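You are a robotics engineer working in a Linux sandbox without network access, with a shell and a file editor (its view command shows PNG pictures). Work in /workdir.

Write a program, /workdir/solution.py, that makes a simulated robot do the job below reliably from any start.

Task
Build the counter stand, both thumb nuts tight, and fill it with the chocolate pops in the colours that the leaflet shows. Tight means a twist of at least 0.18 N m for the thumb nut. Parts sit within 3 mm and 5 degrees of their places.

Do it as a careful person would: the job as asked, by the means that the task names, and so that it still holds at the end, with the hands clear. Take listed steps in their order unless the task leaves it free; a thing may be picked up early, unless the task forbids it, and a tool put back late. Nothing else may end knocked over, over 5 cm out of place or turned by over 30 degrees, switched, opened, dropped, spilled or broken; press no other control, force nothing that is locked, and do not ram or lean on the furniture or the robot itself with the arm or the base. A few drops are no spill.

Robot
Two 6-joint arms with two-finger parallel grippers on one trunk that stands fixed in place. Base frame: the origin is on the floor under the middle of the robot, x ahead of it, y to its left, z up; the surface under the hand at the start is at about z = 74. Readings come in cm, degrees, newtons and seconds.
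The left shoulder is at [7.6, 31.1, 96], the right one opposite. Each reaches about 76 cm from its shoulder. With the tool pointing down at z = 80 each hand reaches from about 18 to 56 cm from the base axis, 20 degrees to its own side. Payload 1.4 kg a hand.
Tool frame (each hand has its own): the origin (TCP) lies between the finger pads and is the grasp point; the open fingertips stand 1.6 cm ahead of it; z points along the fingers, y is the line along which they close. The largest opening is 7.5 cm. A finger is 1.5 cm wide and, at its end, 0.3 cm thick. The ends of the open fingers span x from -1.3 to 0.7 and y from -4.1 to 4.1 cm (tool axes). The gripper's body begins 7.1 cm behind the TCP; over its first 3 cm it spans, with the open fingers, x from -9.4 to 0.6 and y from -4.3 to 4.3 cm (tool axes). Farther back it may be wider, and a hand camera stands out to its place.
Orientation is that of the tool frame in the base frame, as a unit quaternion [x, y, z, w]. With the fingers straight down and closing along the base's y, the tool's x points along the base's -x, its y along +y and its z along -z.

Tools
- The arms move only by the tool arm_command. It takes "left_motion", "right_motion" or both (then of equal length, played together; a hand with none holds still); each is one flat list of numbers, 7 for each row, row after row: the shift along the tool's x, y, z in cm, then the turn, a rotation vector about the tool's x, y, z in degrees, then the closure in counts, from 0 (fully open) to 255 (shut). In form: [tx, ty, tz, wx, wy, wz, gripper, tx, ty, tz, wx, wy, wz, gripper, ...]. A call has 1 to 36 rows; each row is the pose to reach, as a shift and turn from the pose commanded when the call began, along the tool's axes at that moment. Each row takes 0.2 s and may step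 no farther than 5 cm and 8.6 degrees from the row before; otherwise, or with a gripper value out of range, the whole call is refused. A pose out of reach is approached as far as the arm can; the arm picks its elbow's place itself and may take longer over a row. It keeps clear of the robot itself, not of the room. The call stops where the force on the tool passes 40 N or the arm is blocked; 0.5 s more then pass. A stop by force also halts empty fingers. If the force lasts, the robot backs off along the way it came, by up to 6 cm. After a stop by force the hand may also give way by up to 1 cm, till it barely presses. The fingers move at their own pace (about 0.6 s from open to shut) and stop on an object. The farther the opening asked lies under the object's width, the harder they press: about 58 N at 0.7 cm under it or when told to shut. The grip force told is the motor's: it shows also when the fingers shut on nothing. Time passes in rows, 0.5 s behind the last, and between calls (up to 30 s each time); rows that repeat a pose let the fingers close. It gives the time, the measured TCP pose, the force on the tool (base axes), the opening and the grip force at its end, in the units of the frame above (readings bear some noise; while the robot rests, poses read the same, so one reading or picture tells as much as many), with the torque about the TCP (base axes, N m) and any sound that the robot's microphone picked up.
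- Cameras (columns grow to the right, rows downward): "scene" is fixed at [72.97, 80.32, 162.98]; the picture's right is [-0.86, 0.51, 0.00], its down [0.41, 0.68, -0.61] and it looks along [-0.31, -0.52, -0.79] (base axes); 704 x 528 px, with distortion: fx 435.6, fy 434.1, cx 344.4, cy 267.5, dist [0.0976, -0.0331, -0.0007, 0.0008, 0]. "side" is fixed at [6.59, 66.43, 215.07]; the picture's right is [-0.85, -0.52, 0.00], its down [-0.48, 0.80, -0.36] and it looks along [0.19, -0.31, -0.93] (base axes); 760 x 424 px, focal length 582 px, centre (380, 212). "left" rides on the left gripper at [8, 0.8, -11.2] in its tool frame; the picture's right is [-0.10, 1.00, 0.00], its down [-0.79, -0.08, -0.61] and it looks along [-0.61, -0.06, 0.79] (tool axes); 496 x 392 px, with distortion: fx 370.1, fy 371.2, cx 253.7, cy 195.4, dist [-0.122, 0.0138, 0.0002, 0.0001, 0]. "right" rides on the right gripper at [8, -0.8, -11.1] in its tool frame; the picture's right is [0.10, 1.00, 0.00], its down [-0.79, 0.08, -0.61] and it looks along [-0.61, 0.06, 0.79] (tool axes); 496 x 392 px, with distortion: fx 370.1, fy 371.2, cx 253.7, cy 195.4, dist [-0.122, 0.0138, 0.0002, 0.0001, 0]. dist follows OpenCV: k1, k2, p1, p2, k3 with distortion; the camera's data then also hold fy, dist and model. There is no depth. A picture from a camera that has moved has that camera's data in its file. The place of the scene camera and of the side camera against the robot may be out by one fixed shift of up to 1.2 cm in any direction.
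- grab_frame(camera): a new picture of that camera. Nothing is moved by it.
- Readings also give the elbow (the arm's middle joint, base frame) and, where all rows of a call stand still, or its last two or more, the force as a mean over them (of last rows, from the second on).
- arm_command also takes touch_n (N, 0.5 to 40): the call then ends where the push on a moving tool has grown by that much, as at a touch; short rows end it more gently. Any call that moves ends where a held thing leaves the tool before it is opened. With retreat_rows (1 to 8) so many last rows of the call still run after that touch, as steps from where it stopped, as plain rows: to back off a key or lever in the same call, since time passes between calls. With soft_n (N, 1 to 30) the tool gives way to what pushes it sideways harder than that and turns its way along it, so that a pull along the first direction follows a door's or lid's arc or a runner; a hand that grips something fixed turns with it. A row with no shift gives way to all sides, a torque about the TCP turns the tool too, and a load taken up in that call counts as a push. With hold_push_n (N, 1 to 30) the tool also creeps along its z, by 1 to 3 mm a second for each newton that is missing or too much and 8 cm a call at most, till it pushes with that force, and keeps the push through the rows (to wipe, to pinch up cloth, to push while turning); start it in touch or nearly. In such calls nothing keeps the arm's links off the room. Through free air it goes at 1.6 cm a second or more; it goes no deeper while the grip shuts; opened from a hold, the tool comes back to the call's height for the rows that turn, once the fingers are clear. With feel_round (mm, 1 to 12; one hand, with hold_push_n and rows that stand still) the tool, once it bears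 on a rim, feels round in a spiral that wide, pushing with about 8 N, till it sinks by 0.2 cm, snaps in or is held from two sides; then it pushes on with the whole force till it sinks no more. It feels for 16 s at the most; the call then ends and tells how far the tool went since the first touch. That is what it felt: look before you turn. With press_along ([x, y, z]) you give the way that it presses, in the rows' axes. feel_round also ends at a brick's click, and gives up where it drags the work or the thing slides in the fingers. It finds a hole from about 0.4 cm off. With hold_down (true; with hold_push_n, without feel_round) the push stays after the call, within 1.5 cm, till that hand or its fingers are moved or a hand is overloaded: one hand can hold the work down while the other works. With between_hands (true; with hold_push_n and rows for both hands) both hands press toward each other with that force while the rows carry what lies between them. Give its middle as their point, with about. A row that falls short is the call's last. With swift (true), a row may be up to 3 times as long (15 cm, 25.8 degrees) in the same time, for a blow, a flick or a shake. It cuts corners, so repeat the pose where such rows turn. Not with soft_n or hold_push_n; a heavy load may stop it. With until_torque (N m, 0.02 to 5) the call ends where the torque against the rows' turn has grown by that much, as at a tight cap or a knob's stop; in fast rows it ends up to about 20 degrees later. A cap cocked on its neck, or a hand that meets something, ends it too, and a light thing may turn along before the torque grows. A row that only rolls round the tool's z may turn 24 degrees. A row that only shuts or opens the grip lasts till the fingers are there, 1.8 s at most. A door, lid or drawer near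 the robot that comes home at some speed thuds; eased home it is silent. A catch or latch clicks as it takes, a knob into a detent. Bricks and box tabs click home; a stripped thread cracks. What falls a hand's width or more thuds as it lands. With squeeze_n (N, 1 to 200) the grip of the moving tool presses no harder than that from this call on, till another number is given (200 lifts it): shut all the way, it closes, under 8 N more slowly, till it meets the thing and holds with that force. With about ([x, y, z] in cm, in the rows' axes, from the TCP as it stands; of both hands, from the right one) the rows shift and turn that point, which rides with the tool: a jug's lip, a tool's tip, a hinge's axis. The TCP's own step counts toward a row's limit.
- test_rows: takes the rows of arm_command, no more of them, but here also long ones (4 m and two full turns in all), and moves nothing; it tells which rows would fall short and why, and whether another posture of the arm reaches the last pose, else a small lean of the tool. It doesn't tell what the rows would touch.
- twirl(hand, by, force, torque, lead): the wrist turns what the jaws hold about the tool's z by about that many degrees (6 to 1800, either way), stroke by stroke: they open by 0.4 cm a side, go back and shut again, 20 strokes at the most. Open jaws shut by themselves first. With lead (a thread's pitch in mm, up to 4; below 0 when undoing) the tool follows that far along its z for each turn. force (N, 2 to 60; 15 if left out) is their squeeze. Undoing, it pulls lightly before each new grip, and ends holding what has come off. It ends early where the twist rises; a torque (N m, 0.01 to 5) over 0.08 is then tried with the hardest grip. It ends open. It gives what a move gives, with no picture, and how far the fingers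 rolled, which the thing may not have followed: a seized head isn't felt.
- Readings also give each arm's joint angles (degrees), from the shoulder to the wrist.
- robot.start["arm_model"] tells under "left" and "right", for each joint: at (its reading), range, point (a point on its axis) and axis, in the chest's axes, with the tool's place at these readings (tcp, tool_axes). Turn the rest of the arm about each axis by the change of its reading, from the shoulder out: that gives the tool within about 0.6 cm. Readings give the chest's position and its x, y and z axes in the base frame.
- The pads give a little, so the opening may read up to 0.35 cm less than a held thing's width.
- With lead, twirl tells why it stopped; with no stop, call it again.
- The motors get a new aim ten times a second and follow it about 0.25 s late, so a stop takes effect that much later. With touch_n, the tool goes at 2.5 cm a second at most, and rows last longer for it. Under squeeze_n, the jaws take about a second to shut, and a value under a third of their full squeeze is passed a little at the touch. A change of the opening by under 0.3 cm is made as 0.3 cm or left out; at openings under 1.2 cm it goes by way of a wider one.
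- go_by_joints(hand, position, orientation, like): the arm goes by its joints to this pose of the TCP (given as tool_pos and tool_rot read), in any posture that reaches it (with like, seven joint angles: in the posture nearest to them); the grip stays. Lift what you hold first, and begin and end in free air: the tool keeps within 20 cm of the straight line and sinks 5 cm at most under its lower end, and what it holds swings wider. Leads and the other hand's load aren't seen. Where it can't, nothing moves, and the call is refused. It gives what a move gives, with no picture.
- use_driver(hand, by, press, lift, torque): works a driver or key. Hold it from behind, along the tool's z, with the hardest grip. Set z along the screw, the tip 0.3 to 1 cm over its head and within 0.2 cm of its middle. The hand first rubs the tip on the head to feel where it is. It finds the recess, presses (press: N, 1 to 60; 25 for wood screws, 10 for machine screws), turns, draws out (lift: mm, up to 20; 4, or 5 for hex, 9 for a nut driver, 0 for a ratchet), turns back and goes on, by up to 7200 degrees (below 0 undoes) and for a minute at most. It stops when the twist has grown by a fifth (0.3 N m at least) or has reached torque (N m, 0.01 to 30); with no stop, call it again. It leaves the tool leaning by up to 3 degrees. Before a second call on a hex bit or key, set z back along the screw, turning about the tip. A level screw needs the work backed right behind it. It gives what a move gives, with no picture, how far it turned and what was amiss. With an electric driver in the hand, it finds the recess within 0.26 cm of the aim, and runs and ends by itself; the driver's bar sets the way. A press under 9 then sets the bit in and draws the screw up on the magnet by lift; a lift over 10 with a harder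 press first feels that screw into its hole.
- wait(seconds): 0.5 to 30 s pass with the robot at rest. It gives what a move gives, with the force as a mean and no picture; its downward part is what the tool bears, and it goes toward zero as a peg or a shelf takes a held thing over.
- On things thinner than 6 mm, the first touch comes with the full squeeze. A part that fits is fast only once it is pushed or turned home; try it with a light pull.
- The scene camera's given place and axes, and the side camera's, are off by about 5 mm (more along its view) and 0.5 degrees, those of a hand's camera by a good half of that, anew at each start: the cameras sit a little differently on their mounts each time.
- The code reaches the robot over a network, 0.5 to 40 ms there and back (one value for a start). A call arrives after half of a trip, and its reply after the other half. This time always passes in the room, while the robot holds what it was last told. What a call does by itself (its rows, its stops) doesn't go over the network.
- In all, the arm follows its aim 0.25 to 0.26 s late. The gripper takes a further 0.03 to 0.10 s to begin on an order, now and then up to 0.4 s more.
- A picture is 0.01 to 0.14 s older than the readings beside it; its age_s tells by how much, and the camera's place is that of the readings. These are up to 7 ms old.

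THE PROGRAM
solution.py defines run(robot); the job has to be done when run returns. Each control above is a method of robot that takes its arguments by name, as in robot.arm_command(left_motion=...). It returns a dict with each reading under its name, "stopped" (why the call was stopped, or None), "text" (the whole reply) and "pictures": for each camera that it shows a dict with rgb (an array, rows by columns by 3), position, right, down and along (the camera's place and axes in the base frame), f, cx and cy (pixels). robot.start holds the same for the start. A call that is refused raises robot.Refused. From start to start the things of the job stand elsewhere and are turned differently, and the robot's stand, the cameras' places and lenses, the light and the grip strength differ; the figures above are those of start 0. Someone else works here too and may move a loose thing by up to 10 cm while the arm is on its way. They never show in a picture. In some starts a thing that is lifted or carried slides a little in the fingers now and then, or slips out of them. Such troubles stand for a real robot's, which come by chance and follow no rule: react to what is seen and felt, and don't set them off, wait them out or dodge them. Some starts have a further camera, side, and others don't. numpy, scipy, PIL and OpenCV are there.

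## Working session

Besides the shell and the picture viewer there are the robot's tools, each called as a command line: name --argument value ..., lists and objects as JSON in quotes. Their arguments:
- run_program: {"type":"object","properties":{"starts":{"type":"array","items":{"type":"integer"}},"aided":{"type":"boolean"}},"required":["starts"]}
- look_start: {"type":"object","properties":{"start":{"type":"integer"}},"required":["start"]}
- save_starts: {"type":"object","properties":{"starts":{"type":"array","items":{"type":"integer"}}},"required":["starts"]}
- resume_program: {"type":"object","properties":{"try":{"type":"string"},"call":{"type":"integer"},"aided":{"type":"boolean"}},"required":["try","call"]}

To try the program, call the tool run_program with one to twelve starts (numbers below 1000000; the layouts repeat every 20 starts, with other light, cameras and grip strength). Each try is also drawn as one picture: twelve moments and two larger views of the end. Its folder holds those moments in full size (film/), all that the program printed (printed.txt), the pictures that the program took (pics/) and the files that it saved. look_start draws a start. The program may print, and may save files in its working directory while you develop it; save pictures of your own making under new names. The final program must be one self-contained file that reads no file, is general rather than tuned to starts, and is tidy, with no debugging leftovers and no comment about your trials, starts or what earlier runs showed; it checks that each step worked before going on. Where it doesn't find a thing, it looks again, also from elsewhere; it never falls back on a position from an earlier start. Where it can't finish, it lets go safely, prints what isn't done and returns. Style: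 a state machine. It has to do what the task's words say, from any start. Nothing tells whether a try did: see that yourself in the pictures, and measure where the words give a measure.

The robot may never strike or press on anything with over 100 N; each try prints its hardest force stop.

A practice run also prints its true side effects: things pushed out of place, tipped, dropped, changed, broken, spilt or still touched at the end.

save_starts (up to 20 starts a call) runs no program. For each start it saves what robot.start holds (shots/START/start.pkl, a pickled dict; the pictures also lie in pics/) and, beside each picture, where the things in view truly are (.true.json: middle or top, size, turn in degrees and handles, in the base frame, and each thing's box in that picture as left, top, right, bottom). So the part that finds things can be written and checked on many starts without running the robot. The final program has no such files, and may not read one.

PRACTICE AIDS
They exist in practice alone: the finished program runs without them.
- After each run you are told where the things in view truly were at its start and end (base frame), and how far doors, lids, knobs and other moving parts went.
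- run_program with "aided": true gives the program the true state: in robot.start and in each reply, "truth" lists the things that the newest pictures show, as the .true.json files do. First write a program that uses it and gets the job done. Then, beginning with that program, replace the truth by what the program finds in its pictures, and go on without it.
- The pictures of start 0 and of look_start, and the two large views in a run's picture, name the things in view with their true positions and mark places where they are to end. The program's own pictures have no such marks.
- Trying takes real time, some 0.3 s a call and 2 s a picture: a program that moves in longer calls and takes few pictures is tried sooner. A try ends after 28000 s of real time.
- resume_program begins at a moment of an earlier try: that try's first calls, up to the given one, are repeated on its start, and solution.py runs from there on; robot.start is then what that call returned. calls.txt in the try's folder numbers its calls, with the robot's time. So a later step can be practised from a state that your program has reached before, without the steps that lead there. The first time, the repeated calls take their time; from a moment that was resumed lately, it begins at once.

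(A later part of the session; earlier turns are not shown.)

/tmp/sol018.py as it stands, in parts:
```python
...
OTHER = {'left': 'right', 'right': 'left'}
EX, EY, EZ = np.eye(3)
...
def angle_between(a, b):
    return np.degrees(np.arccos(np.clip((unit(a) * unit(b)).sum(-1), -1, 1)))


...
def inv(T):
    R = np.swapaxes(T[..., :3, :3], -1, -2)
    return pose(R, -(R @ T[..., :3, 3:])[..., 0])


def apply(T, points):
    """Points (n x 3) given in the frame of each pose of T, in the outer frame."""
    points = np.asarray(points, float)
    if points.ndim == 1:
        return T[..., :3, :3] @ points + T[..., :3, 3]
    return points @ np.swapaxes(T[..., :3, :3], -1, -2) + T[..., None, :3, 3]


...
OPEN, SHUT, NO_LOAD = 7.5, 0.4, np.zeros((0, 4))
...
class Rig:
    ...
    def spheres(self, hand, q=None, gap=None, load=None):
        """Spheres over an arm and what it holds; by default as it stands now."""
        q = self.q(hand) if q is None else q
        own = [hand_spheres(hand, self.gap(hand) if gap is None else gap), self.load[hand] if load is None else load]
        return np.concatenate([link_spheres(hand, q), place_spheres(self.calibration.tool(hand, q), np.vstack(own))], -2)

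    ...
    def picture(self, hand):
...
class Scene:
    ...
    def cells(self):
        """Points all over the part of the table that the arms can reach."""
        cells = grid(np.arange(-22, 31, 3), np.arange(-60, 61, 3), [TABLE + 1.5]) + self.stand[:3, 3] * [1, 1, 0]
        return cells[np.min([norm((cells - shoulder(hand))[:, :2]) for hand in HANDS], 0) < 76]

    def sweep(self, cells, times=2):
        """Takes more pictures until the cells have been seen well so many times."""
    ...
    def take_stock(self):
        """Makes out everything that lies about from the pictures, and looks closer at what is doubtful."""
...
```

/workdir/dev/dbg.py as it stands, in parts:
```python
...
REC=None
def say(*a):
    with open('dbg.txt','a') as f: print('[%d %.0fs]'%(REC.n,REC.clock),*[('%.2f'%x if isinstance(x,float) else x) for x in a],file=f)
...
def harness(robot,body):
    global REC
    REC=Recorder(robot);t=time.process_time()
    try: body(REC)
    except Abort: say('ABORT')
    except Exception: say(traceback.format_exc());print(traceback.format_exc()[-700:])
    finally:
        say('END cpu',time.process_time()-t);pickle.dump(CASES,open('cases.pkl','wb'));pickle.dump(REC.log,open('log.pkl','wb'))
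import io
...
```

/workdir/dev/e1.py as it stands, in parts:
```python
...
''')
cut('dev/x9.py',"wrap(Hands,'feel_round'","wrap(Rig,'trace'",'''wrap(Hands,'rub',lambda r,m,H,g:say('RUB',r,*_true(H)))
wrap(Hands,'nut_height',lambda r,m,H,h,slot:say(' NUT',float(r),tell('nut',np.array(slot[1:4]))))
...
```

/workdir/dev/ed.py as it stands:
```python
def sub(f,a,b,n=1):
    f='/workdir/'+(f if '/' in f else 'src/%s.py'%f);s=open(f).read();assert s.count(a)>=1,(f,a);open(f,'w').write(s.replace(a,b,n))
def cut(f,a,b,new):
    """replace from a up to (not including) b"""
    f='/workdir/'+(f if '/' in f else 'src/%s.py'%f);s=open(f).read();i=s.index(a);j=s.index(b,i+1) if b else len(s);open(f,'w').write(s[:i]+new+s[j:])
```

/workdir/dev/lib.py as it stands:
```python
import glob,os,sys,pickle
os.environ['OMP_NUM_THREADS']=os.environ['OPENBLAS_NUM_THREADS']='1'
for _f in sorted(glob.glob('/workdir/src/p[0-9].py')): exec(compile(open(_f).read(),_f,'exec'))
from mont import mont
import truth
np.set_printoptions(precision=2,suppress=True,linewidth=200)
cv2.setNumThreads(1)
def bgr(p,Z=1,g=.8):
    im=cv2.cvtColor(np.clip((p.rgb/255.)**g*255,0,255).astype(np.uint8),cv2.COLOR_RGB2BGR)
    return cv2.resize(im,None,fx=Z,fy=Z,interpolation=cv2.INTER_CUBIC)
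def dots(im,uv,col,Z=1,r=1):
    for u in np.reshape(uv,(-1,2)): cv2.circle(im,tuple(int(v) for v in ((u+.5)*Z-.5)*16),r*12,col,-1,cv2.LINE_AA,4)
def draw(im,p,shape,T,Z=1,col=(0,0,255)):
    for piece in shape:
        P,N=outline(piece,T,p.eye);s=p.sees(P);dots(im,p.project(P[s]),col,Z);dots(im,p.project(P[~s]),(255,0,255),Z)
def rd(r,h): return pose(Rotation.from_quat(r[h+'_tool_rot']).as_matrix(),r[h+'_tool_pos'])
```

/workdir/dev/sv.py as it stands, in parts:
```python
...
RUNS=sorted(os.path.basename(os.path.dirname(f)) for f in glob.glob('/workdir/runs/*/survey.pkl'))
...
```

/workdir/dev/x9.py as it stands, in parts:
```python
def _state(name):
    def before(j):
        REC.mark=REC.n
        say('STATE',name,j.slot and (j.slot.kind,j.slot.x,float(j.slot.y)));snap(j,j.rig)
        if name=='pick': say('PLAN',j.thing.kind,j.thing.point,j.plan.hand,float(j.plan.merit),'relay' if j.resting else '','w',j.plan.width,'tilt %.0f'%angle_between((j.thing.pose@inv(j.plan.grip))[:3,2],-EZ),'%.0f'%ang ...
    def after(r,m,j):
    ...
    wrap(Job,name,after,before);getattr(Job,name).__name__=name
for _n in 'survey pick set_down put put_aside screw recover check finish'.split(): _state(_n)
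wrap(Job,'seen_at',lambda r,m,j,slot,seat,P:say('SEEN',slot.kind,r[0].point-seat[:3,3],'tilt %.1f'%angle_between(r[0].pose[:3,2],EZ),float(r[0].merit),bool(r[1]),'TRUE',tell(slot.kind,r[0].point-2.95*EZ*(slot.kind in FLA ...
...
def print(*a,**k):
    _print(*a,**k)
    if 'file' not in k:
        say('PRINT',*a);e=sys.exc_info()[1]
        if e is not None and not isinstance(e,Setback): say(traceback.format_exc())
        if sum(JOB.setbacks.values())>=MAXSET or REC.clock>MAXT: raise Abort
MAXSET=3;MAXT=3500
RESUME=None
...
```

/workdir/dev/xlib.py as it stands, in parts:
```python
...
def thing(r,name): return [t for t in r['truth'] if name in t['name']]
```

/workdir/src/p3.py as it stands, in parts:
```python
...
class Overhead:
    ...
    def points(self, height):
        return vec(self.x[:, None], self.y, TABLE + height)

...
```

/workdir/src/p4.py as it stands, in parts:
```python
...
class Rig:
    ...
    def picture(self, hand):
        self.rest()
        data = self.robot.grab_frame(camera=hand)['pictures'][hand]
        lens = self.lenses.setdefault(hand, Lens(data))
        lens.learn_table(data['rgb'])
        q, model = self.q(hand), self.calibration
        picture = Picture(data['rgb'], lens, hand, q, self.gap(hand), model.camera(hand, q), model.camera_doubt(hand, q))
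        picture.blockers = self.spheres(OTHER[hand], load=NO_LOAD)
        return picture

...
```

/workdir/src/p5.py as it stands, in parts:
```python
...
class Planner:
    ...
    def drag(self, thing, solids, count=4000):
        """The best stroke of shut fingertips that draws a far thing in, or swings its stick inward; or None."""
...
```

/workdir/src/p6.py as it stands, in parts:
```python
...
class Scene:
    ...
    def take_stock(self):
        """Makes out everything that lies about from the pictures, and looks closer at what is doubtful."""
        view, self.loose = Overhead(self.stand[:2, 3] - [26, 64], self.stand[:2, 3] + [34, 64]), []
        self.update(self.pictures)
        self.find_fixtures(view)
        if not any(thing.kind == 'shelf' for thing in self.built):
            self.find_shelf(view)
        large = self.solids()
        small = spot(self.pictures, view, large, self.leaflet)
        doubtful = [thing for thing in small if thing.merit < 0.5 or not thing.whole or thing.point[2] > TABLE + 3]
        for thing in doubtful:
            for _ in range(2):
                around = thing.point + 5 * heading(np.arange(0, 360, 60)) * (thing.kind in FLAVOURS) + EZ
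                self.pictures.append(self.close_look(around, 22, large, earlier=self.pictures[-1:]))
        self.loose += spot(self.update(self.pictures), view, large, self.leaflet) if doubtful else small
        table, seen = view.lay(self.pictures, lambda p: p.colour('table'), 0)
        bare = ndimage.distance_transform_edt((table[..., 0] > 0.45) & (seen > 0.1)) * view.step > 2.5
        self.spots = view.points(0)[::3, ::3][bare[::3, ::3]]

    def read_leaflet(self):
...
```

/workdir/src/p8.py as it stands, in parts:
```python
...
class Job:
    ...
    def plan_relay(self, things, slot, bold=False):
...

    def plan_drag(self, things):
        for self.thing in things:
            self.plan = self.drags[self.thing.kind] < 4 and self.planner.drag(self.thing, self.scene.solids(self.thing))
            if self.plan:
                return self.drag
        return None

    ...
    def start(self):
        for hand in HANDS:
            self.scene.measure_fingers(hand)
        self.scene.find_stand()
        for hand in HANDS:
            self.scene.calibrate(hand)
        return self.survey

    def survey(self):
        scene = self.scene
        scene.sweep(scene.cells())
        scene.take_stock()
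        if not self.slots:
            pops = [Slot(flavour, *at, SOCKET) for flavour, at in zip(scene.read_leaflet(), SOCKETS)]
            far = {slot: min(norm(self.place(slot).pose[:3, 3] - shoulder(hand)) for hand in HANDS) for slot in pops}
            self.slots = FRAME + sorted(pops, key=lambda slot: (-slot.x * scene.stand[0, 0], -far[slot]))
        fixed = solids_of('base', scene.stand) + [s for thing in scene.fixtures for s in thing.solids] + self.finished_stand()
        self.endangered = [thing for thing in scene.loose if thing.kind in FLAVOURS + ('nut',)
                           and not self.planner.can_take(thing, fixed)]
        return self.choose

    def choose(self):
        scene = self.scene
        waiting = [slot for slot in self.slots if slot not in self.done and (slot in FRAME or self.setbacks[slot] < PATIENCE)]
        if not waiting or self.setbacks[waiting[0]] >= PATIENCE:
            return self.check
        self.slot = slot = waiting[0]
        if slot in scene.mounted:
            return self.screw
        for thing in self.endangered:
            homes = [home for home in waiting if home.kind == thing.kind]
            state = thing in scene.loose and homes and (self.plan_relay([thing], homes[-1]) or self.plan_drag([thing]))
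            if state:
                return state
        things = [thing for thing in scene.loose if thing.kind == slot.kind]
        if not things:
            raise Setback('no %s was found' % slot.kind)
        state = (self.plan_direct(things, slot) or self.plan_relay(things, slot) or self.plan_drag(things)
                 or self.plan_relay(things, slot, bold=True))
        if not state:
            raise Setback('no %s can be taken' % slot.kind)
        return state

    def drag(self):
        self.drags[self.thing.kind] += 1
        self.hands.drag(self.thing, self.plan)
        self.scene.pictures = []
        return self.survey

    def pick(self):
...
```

```bash
cd /workdir; sed -n 110,395p src/p2.py; cat dev/replay.py; cat dev/rp.py
```

```text
# How much a pixel looks like each material, from its redness, blueness and brightness: the logs
# of red over green, of blue over green and of the mean, each less that of the green table.
COLOURS = {
    'table': lambda r, b, v: below(r, .12, .02) * above(b, -.2, .04) * below(b, .12, .03) * above(v, -.85, .08),
    'wood': lambda r, b, v: above(r, .27, .03) * below(b, -.08, .03) * above(b, -.55, .06) * above(v, -.9, .1),
    'brass': lambda r, b, v: below(b, -.55, .06) * above(r, .1, .04),
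    'metal': lambda r, b, v: below(b, -.42, .05) * above(r, .1, .04),
    'brown': lambda r, b, v: above(r, .3, .03) * below(b, .02, .02) * above(b, -.42, .04) * below(v, -.22, .07),
    'milk': lambda r, b, v: above(r, .27, .02) * above(b + .75 * r, .13, .015) * below(b, .04, .015),
    'ruby': lambda r, b, v: above(r, .3, .03) * above(b, .06, .015),
    'white': lambda r, b, v: above(r, .115, .015) * below(r, .3, .015) * above(b, -.13, .02) * below(b, .055, .01)
    * above(v, -.6, .1),
    'pale': lambda r, b, v: above(r, .1, .02) * below(r, .29, .02) * above(b, -.02, .02) * above(v, -.4, .08),
    'stick': lambda r, b, v: above(r, .09, .02) * below(r, .3, .02) * above(b, -.04, .02) * below(b, .16, .015)
    * above(v, -.7, .08),
    'steel': lambda r, b, v: above(r, .11, .015) * below(r, .28, .02) * above(b, .03, .015) * below(b, .17, .015),
    'dark': lambda r, b, v: above(r, .08, .03) * below(r, .33, .03) * above(b, -.08, .03) * below(v, -.35, .08),
}
COLOURS['paper'] = lambda *c: np.maximum(COLOURS['white'](*c), COLOURS['pale'](*c))
COLOURS['gleam'] = lambda r, b, v: above(r, .22, .03) * below(b, -.05, .03)
COLOURS['ink'] = lambda r, b, v: above(r, .3, .03) * below(b, -.1, .03)
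COLOURS['plain'] = lambda *c: COLOURS['wood'](*c) + COLOURS['table'](*c)


def tones(rgb, blur=0.7):
    logs = np.log(cv2.GaussianBlur(rgb.astype(np.float32), (0, 0), blur) + 6)
    return np.dstack([logs[..., 0] - logs[..., 1], logs[..., 2] - logs[..., 1], logs.mean(-1)])


def sample(image, uv, outside=0):
    """The image at the given pixel places, of any shape."""
    places = np.asarray(uv, np.float32).reshape(-1, 2)
    padded = np.resize(places, (len(places) // 1024 + 1, 1024, 2))
    values = cv2.remap(image, padded, None, cv2.INTER_LINEAR, borderValue=outside)
    return values.reshape((-1,) + image.shape[2:])[:len(places)].reshape(uv.shape[:-1] + image.shape[2:])


class Lens:
    """The optics of a hand camera and the table's colour as it shows it."""

    def __init__(self, data):
        self.focal = np.array([data['f'], data.get('fy', data['f'])])
        self.centre = np.array([data['cx'], data['cy']])
        self.distortion = np.array(data.get('dist', np.zeros(5)), float)
        self.size = np.array(data['rgb'].shape[1::-1])
        self.table_tones = []

    def project(self, local):
        n = np.clip(local[..., :2] / np.maximum(local[..., 2:], 0.5), -1.3, 1.3)
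        x, y, r = n[..., 0], n[..., 1], (n * n).sum(-1)
        k1, k2, p1, p2, k3 = self.distortion
        skew = vec(2 * p1 * x * y + p2 * (r + 2 * x * x), p1 * (r + 2 * y * y) + 2 * p2 * x * y)
        return (n * (1 + r * (k1 + r * (k2 + r * k3)))[..., None] + skew) * self.focal + self.centre

    def rays(self, uv):
        n = (np.asarray(uv, float) - self.centre) / self.focal
        for _ in range(6):
            n = n + (uv - self.project(vec(n[..., 0], n[..., 1], 1))) / self.focal
        return unit(vec(n[..., 0], n[..., 1], 1))

    def learn_table(self, rgb):
        red, blue, value = np.moveaxis(tones(rgb, 1.5)[::3, ::3], -1, 0)
        green = (red < -0.08) & (red > -0.6) & (blue > -0.45) & (blue < 0.15) & (value > 4.1)
        if green.mean() > 0.08 and len(self.table_tones) < 15:
            self.table_tones.append([np.median(c[green]) for c in (red, blue, value)])

    @property
    def table(self):
        return np.median(self.table_tones or [[-0.2, -0.1, 4.8]], 0).astype(np.float32)


@lru_cache(maxsize=32)
def open_view(lens, hand, gap):
    """The pixels that a hand's own gripper leaves free."""
    free = np.ones(lens.size[::-1], np.uint8)
    rail = grid([-9.4, 0.6], [-4.5, 4.5], [-10.1, -6.6])
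    for corners in finger_corners(1, gap) + finger_corners(-1, gap) + [rail]:
        uv = lens.project(apply(inv(camera_mount(hand)), corners))
        cv2.fillConvexPoly(free, cv2.convexHull(uv.astype(np.int32)), 0)
    return cv2.erode(free, np.ones((15, 15), np.uint8), borderValue=1).astype(np.float32)


class Picture:
    """A picture of a hand camera, with the camera's pose and the doubt about that pose."""

    def __init__(self, rgb, lens, hand, q, gap, camera, doubt):
        self.rgb, self.lens, self.hand, self.q, self.gap = rgb, lens, hand, q, gap
        self.camera, self.doubt, self.maps = camera, doubt, {}
        self.free = open_view(lens, hand, round(gap, 1))
        self.blockers, self.on_stand = np.zeros((0, 4)), None

    @property
    def eye(self):
        return self.camera[:3, 3]

    @cached_property
    def tones(self):
        return tones(self.rgb) - self.lens.table

    @cached_property
    def clear(self):
        """The pixels that are covered neither by the own gripper nor by the other arm."""
        width, height = self.lens.size
        uv = vec(np.arange(2, width, 4), np.arange(2, height, 4)[:, None])
        covered = hidden(self.eye, self.eye + 28 * self.rays(uv), self.blockers).astype(np.float32)
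        return self.free * (cv2.resize(covered, (int(width), int(height))) < 0.1)

    def colour(self, name):
        if name not in self.maps:
            self.maps[name] = COLOURS[name](*np.moveaxis(self.tones, -1, 0)).astype(np.float32)
        return self.maps[name]

    def thin_lines(self, flavour):
        """How much each pixel looks like a ring on a ball of this flavour."""
        sign = -1 if flavour == 'white' else 1
        if sign not in self.maps:
            green = sign * np.log(cv2.GaussianBlur(self.rgb[..., 1].astype(np.float32), (0, 0), 0.6) + 6)
            lines = cv2.morphologyEx(green, cv2.MORPH_TOPHAT, cv2.getStructuringElement(cv2.MORPH_ELLIPSE, (7, 7)))
            self.maps[sign] = np.tanh(2 * np.maximum(lines - 0.05, 0))
        return self.maps[sign]

    def apart_from(self, things):
        """The free pixels, less those that the things cover."""
        free = self.free.copy()
        for piece, T in [(piece, thing.pose) for thing in things for piece in SHAPES[thing.kind]]:
            rim = outline(piece._replace(radius=piece.radius + 0.15), T, self.eye)[0]
            if ((rim - self.eye) @ self.camera[:3, 2]).min() > 1:
                cv2.fillConvexPoly(free, cv2.convexHull(self.project(rim).astype(np.int32)), 0)
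        return free

    def project(self, points):
        return self.lens.project((points - self.eye) @ self.camera[:3, :3])

    def rays(self, uv):
        return self.lens.rays(uv) @ self.camera[:3, :3].T

    def at_height(self, uv, z):
        rays = self.rays(uv)
        return self.eye + rays * ((z - self.eye[2]) / np.minimum(rays[..., 2], -1e-3))[..., None]

    def sees(self, points):
        """Which points lie in the picture, neither behind the own gripper nor behind the other arm."""
        ahead = (points - self.eye) @ self.camera[:3, 2] > 3
        return ahead & (sample(self.free, self.project(points)) > 0.9) & ~hidden(self.eye, points, self.blockers)


def hidden(eye, points, spheres):
    """Which lines of sight from the eye to the points pass through one of the spheres."""
    ray = (points - eye)[..., None, :]
    centres = spheres[:, :3] - np.asarray(eye)[..., None, :]
    share = (centres * ray).sum(-1) / (ray * ray).sum(-1)
    return ((share > 0) & (share < 1) & (norm(centres - share[..., None] * ray) < spheres[:, 3])).any(-1)


# ----------------------------------------------------------------------------- outline fitting

Edges = namedtuple('Edges', 'points normals scale offset found piece')
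Fit = namedtuple('Fit', 'pose doubt support')
EDGE_NOISE, EDGE_BIAS = 0.6, 0.6


def in_hull(polygon, uv, margin):
    """Which pixel places lie in the hull of the polygon's corners, grown by a margin."""
    a = cv2.convexHull(polygon.astype(np.float32))[:, 0]
    sides = unit(np.roll(a, -1, 0) - a)
    return (((uv[:, None] - a) * sides[:, ::-1] * [1, -1]).sum(-1) < margin).all(1)


def profile(picture, piece, line, inner, upness):
    """Colours on lines across a piece's outline, and how well the two sides suit it at the inner places.

    A ring is summed up across, so that it shows as an edge.
    """
    if piece.ground == 'ring':
        ring = sample(picture.thin_lines(piece.colour), line)
        return 20 * (np.cumsum(ring, 1) - ring / 2)[..., None] * np.ones(3), ring[:, inner]
    inside = sample(picture.colour(piece.colour), line)
    if piece.colour == 'metal':
        inside[upness > 0.15] = sample(picture.colour('gleam'), line)[upness > 0.15]
    ground = sample(picture.colour(piece.ground), line) if piece.ground else 1 - 0.8 * inside
    match = (inside[:, inner - 3] + inside[:, inner - 4]) * (ground[:, inner + 3] + ground[:, inner + 4]) / 4
    if not piece.ground and piece.colour != 'dark':
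        match *= 1 - sample(picture.colour('dark'), line)[:, inner + 6]
    return 60 * inside[..., None] * np.ones(3) if piece.colour == 'steel' else sample(picture.rgb, line).astype(float), match


def find_edges(picture, shape, T, reach, vote=False):
    """For each visible outline point of a shape, how many pixels outward its edge is seen.

    With vote, the points first agree on one shift of the whole outline.
    """
    steps = np.arange(-reach - 3, reach + 3.01, 0.5)
    inner = np.arange(6, len(steps) - 6)
    rims, rows = [outline(piece, T, picture.eye) for piece in shape], []
    for index, (piece, (points, normals)) in enumerate(zip(shape, rims)):
        shown = picture.sees(points)
        for other, rim in zip(shape, rims):
            behind_ball = piece.colour == 'stick' and other is shape[0]
            if behind_ball or other is not piece and other.ground == piece.ground == 'table':
                shown &= ~in_hull(picture.project(rim[0]), picture.project(points), 3)
        points, normals = points[shown], normals[shown]
        uv = picture.project(points)
        ahead = (picture.project(points + 0.02 * normals) - uv) / 0.02
        line = uv[:, None] + unit(ahead)[:, None] * steps[:, None]
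        rgb, match = profile(picture, piece, line, inner, normals @ T[:3, 2] * np.sign((picture.eye - T[:3, 3]) @ T[:3, 2]))
        contrast = norm(rgb[:, inner + 2] - rgb[:, inner - 2])
        rows.append((points, normals, ahead, rgb, match, contrast, np.full(len(points), index)))
    points, normals, ahead, rgb, match, contrast, piece = (np.concatenate(column) for column in zip(*rows))
    score = match * contrast / (contrast + 30)
    each, expected, width = np.arange(len(points)), np.zeros(len(points)), 2.0 * reach
    if vote and len(points):
        shifts = grid(*[np.arange(-reach, reach + 1)] * 2)
        offsets = shifts[norm(shifts) <= reach] @ unit(ahead).T
        votes = ndimage.maximum_filter1d(score, 5, axis=1)[each, np.rint(2 * (offsets + reach)).astype(int)]
        expected, width = offsets[np.argmax(votes.sum(1) * (1 - 0.2 * np.mean(offsets ** 2, 1) / reach ** 2))], 4.0
    best = np.argmax(score * np.exp(-((steps[inner] - expected[:, None]) / width) ** 2), 1)
    window = rgb[each[:, None], inner[best, None] + np.arange(-4, 5)]
    step = window[:, 0] - window[:, -1]
    share = np.einsum('nkc,nc->nk', window[:, 1:-1] - window[:, -1:], step) / ((step ** 2).sum(1)[:, None] + 1e-6)
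    offset = steps[inner[best]] + 0.5 * np.clip(share, -0.2, 1.2).sum(1) - 1.5
    found = (match[each, best] > 0.2) & (contrast[each, best] > 9)
    return Edges(points, normals, norm(ahead), offset, found, piece)


def edge_slopes(edges, origin):
    """Pixels by which each edge moves outward per unit of a twist of the thing about origin."""
    turn = np.radians(np.cross(edges.points - origin, edges.normals))
    return np.hstack([turn, edges.normals]) * edges.scale[:, None]


def edge_equations(edges, slopes, slack, tolerance, guess):
    """Normal equations for the first six unknowns; the others, with covariance slack, drop out."""
    J = np.hstack([slopes, edges.piece[:, None] == 0, edges.piece[:, None] > 0])
    prior = np.zeros((J.shape[1],) * 2)
    prior[6:-2, 6:-2], prior[-2:, -2:] = np.linalg.inv(slack), np.eye(2) / EDGE_BIAS ** 2
    rest, miss = np.zeros(J.shape[1] - 6), edges.offset - J[:, :6] @ guess
    for soft in (2 * tolerance, tolerance, tolerance):
        weight = edges.found / (1 + ((miss - J[:, 6:] @ rest) / soft) ** 2) / EDGE_NOISE ** 2
        H, g = J.T @ (J * weight[:, None]) + prior, J.T @ (weight * edges.offset)
        rest = np.linalg.solve(H[6:, 6:], g[6:] - H[6:, :6] @ guess)
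    gain = H[:6, 6:] @ np.linalg.inv(H[6:, 6:])
    agree = edges.found & (np.abs(miss - J[:, 6:] @ rest) < 1.2)
    return H[:6, :6] - gain @ H[6:, :6], g[:6] - gain @ g[6:], agree


def narrowing(reach):
    return [int(np.ceil(max(reach * share, 3))) for share in (1, 0.6, 0.3, 0.15, 0)]


def fit_thing(pictures, shape, T, doubt, reach=8, guess=None):
    """The pose of a shape, near T with the covariance doubt, that best explains the pictures.

    The support holds, per picture and piece, the numbers of agreeing and of visible outline points.
    """
    start, prior, T = T, np.linalg.inv(doubt), T if guess is None else guess
    for round_, pixels in enumerate(narrowing(reach)):
        found = [find_edges(p, shape, T, pixels, vote=round_ == 0) for p in pictures]
        slopes = [np.hstack([edge_slopes(e, T[:3, 3]), edge_slopes(e, p.eye)]) for e, p in zip(found, pictures)]
        step = np.zeros(6)
        for tolerance in (pixels, pixels / 2, pixels / 4):
            parts = [edge_equations(e, J, p.doubt, tolerance, step) for e, J, p in zip(found, slopes, pictures)]
            H = prior + sum(part[0] for part in parts)
            step = np.linalg.solve(H, prior @ twist_to(T, start) + sum(part[1] for part in parts))
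        T = twisted(T, step)
    support = [[np.bincount(e.piece, part[2], len(shape)), np.bincount(e.piece, minlength=len(shape))]
               for e, part in zip(found, parts)]
    return Fit(T, np.linalg.inv(H), np.array(support, float).transpose(0, 2, 1))


def fit_camera(picture, shape, T, reach):
    """Moves a picture's camera so that a shape at T fits it.

    Gives the pose that the edges alone ask for, its information matrix and the agreement of each edge.
    """
    start, prior = picture.camera, np.linalg.inv(picture.doubt)
    for round_, pixels in enumerate(narrowing(reach)):
        edges = find_edges(picture, shape, T, pixels, vote=round_ == 0)
        step = np.zeros(6)
        for tolerance in (pixels, pixels / 2, pixels / 4):
            H, g, agree = edge_equations(edges, -edge_slopes(edges, picture.eye), np.zeros((0, 0)), tolerance, step)
            step = np.linalg.solve(H + prior, g + prior @ twist_to(picture.camera, start))
        last, picture.camera = picture.camera, twisted(picture.camera, step)
    picture.doubt = np.linalg.inv(H + prior)
    loose = np.linalg.inv(spread([3] * 3, [1.5] * 3))
    return twisted(last, np.linalg.solve(H + loose, g + loose @ step)), H, agree

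from lib import *
class Diverged(BaseException): pass
class Replay:
    Refused=RuntimeError
    def __init__(s,run,strict=True): s.L=pickle.load(open('/workdir/runs/%s/log.pkl'%run,'rb'));s.start=s.L[0][2];s.i=0;s.strict=strict
    def __getattr__(s,name):
        def call(**k):
            s.i+=1
            if s.i>=len(s.L): raise Diverged('end of log')
            n,k0,r=s.L[s.i]
            if n!=name or set(k)!=set(k0) or s.strict and any(np.shape(k[a])!=np.shape(k0[a]) or (not isinstance(k[a],str) and not np.allclose(k[a],k0[a],atol=.02)) for a in k): raise Diverged('call %d differs'%s.i)
            r=dict(r)
            if r.get('pictures'): r['pictures']={c:{**p,'rgb':cv2.imdecode(p['rgb'],1)} for c,p in r['pictures'].items()}
            return r
        return call
def load(run,edit=None):
    import types
    src=open('/workdir/runs/%s/solution.py'%run).read()
    if edit: src=edit(src)
    m=types.ModuleType('sol');sys.modules['sol']=m;exec(compile(src,'/workdir/runs/%s/solution.py'%run,'exec'),m.__dict__)
    os.makedirs('/tmp/f',exist_ok=True);os.chdir('/tmp/f');os.system('rm -f /tmp/f/*');return m
from replay import *
import types,shutil
for run in sys.argv[1:]:
    m=types.ModuleType('sol');sys.modules['sol']=m;exec(compile(open('/tmp/sol018.py').read(),'sol','exec'),m.__dict__)
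    d='/tmp/f_'+run;os.makedirs(d,exist_ok=True);os.chdir(d);m.overlay=lambda *a:None;m.snap=lambda *a:None
    try: m.run(Replay(run))
    except Diverged as e: print(run,e)
    shutil.copy('cases.pkl','/workdir/runs/%s/cases.pkl'%run);print(run,len(m.CASES),flush=True)
```

```bash
cd /workdir/dev; cat > tmp.py <<'E'
from ed import *
sub('p8','''        self.hands.drag(self.thing, self.plan)
        self.scene.pictures = []
''','''        self.hands.drag(self.thing, self.plan)
''')
sub('p8','''        scene.pictures = []
        return self.survey
''','''        return self.survey
''')
sub('p6','''        self.spots = view.points(0)[::3, ::3][bare[::3, ::3]]
''','''        self.spots = view.points(0)[::3, ::3][bare[::3, ::3]]
''')
sub('p8','''        scene.sweep(scene.cells())
        scene.take_stock()
''','''        try:
            scene.sweep(scene.cells())
            scene.take_stock()
        finally:
            scene.pictures = []
''')
sub('p8','''self.plan_drag([thing]))''','''self.plan_drag([thing], 2))''')
sub('p8','''or self.plan_drag(things)
                 or self.plan_relay(things, slot, bold=True))''','''or self.plan_drag(things, 2)
                 or self.plan_relay(things, slot, bold=True) or self.plan_drag(things, 5))''')
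sub('p8','def plan_drag(self, things):','def plan_drag(self, things, most):')
sub('p8','self.drags[self.thing.kind] < 4','self.drags[self.thing.kind] < most')
sub('dev/dbg.py',"say('END cpu',time.process_time()-t)","say('END cpu',time.process_time()-t,'MB',__import__('resource').getrusage(0).ru_maxrss//1024)")
sub('dev/dbg.py',"'survey pick set_down","'survey drag pick set_down")
sub('dev/dbg.py',"        if name=='pick': say(","        if name=='drag': say('PLAN drag',j.thing.kind,j.thing.point,j.plan.shift,'tilt %.0f'%angle_between(j.plan.first[:3,2],-EZ))\n        if name=='pick': say(")
sub('dev/dbg.py',"        if sum(JOB.setbacks.values())>=MAXSET","        if JOB.slot and JOB.slot.kind=='nut' and JOB.slot in JOB.scene.mounted and JOB.setbacks[JOB.slot]>=1: JOB.done.add(JOB.slot);say('SKIP nut')\n        if sum(JOB.setbacks.values())>=MAXSET")
sub('dev/dbg.py',"MAXSET=3;MAXT=3500","MAXSET=4;MAXT=2700")
sub('dev/dbg.py',"        REC.mark=REC.n\n","        REC.mark=REC.n\n        if REC.clock>MAXT: raise Abort\n")
E
python tmp.py; ./build.sh dbg x9; cat sv.py; cat m9.py; cat build.sh
```

```text
2523 solution.py
from lib import *
class G: pass
def survey(run):
    d=pickle.load(open(glob.glob('/workdir/runs/%s/survey.pkl'%run)[0],'rb'));c=Calibration();c.errors,c.doubt,c.places,c.finger_sights=d['errors'],d['doubt'],d['places'],d['fs'];c.sights=[c.Sight(*s) for s in d['sights']];c.drifts=[np.ones(3)]*len(c.places)
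    g=G();g.calibration=c;g.lenses={}
    for h in HANDS: g.lenses[h]=l=Lens.__new__(Lens);l.__dict__=d['lens'][h]
    sc=Scene(g)
    for p in d['pics']:
        P=Picture(cv2.imdecode(p['rgb'],1),g.lenses[p['hand']],p['hand'],p['q'],p['gap'],p['camera'],p['doubt']);P.blockers=p['blockers'];P.on_stand=p['on_stand'];sc.pictures.append(P)
        if P.on_stand is not None: P.camera=c.stand@P.on_stand
        else: P.camera,P.doubt=c.camera(P.hand,P.q),c.camera_doubt(P.hand,P.q)
    sc.truth=d['truth'];return sc
RUNS=sorted(os.path.basename(os.path.dirname(f)) for f in glob.glob('/workdir/runs/*/survey.pkl'))
def truths(sc,run):
    """true things in the estimated frame: (kind, pose)"""
    k=int(run.split('start')[1])%20;T=list(sc.truth)
    for t in truth.things(k):
        if not any(t['name']==u['name'] and norm(np.subtract(t['centre'],u['centre']))<.5 for u in T): T.append(t)
    b=[t for t in T if t['name']=='stand base'][0];G=sc.stand@inv(flat(*b['centre'][:2],b['yaw']+90));out=[]
    for t in T: out.append((t['name'],apply(G,np.array(t['centre'],float)),t['yaw']+bearing(G[:3,0]),t['tilt']))
    return out
from sv import *
import time
for r in (sys.argv[1:] or RUNS):
    t0=time.time();sc=survey(r);S=sc.stand;v=Overhead(S[:2,3]-[26,64],S[:2,3]+[34,64],.4);P=sc.pictures;T=truths(sc,r)
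    s,L=match_leaflet(P,v);f=fit_thing(nearest_views(P,apply(L,[0,15,0]),3)+nearest_views(P,apply(L,[0,-15,0]),3),SHAPES['leaflet'],L,spread([.1,.1,2],[1,1,.1]),12);L=f.pose
    W=solids_of('leaflet',L)+solids_of('base',S);o='%s leaf %.2f %.2f %s %.0f'%(r[4:],s,agreement(f),L[:2,3].round(1),bearing(L[:3,0]))
    for B in match_box(P,v,lambda p:p.colour('paper'),4.8,12.5,2.6,3):
        f=fit_thing(nearest_views(P,B[:3,3]),SHAPES['block'],B,spread([.1,.1,3],[.8,.8,.1]),10);B=f.pose;W+=solids_of('block',B)*int(agreement(f)>.4)
        t=min([t for t in T if 'block' in t[0]],key=lambda t:norm(t[1]-B[:3,3]));o+=' | blk %.2f %s'%(agreement(f),(B[:2,3]-t[1][:2]).round(1))
    for B in match_box(P,v,woodwork,2,14.8,2.2):
        f=fit_thing(nearest_views(P,B[:3,3]),SHELF_SHAPE,shifted(B,1.7*EZ),spread([2,6,3],[.8,.8,.5]),10);B=f.pose;W+=solids_of('shelf',B)
        t=[t for t in T if t[0]=='stand shelf'][0];o+=' | shelf %.2f %s tilt %.0f %d'%(agreement(f),(apply(B,[0,0,.9])-t[1]).round(1),angle_between(B[:3,2],EZ),t[3])
    print(r[4:]);F=spot(P,v,W,L);left=[t for t in T if any(k in t[0] for k in SMALL)];E=[]
    for x in F:
        c=apply(x.pose,[0,0,-2.95*(x.kind in FLAVOURS)]);t=min(left,key=lambda t:norm(t[1]-c)+9*(x.kind not in t[0])) if left else None
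        if t is None or x.kind not in t[0] or norm(t[1]-c)>3.5: print('   FALSE',x.kind,x.point,'%.2f'%x.merit);continue
        left=[u for u in left if u is not t];E.append((norm(t[1]-c),x.merit))
        if norm(t[1]-c)>.8 or not x.whole or x.merit<.42 or abs(angle_between(x.pose[:3,2],EZ)-t[3])>6: print('   off',x.kind,x.point,c-t[1],'%.2f'%x.merit,x.whole,round(angle_between(x.pose[:3,2],EZ)),t[3])
    for t in left: print('   MISSED',t[0],t[1])
    print('   median',np.median(E,0),'%.0fs'%(time.time()-t0))
#!/bin/bash
cd /workdir; cat src/p[0-9].py > solution.py
for f in "$@"; do cat dev/$f.py >> solution.py; done
python -m py_compile solution.py && wc -l solution.pyTraceback (most recent call last):
  File "/workdir/dev/tmp.py", line 28, in <module>
    sub('dev/dbg.py',"'survey pick set_down","'survey drag pick set_down")
    ~~~^^^^^^^^^^^^^^^^^^^^^^^^^^^^^^^^^^^^^^^^^^^^^^^^^^^^^^^^^^^^^^^^^^^
  File "/workdir/dev/ed.py", line 2, in sub
    f='/workdir/'+(f if '/' in f else 'src/%s.py'%f);s=open(f).read();assert s.count(a)>=1,(f,a);open(f,'w').write(s.replace(a,b,n))
                                                                             ^^^^^^^^^^^^^
AssertionError: ('/workdir/dev/dbg.py', "'survey pick set_down")
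```

```bash
cd /workdir/dev; cat > tmp.py <<'E'
from ed import *
X='dev/x9.py'
sub(X,"'survey pick set_down","'survey drag pick set_down")
sub(X,"        if name=='pick': say(","        if name=='drag': say('PLAN drag',j.thing.kind,j.thing.point,j.plan.shift,'tilt %.0f'%angle_between(j.plan.first[:3,2],-EZ))\n        if name=='pick': say(")
sub(X,"        if sum(JOB.setbacks.values())>=MAXSET","        if JOB.slot and JOB.slot.kind=='nut' and JOB.slot in JOB.scene.mounted and JOB.setbacks[JOB.slot]>=1: JOB.done.add(JOB.slot);say('SKIP nut')\n        if sum(JOB.setbacks.values())>=MAXSET")
sub(X,"MAXSET=3;MAXT=3500","MAXSET=4;MAXT=2700")
sub(X,"        REC.mark=REC.n\n","        REC.mark=REC.n\n        if REC.clock>MAXT: raise Abort\n")
E
python tmp.py; ./build.sh dbg x9; cat > tmp.py <<'E'
import sys,resource
sys.argv=['m9',]
from sv import *
sys.argv=['m9',RUNS[3]];exec(open('m9.py').read());print(len(P),'pictures',resource.getrusage(0).ru_maxrss//1024,'MB')
E
python tmp.py; cd ..; python -m pyflakes solution.py 2>/dev/null | head
```

```text
2526 solution.py
start102
   median [0.19 0.73] 14s
23 pictures 681 MB
```

```bash
cd /workdir/dev; cat > tmp.py <<'E'
from ed import *
sub('p4','''        picture.blockers = self.spheres(OTHER[hand], load=NO_LOAD)
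''','''        arm = self.spheres(OTHER[hand], load=NO_LOAD)
        local = apply(inv(picture.camera), arm[:, :3])
        picture.blockers = arm[(np.abs(local[:, :2]) < [0.9, 0.72] * local[:, 2:] + 1.5 * arm[:, 3:] + 1).all(1)]
''')
E
python tmp.py; ./build.sh dbg x9
```

```text
2528 solution.py
```

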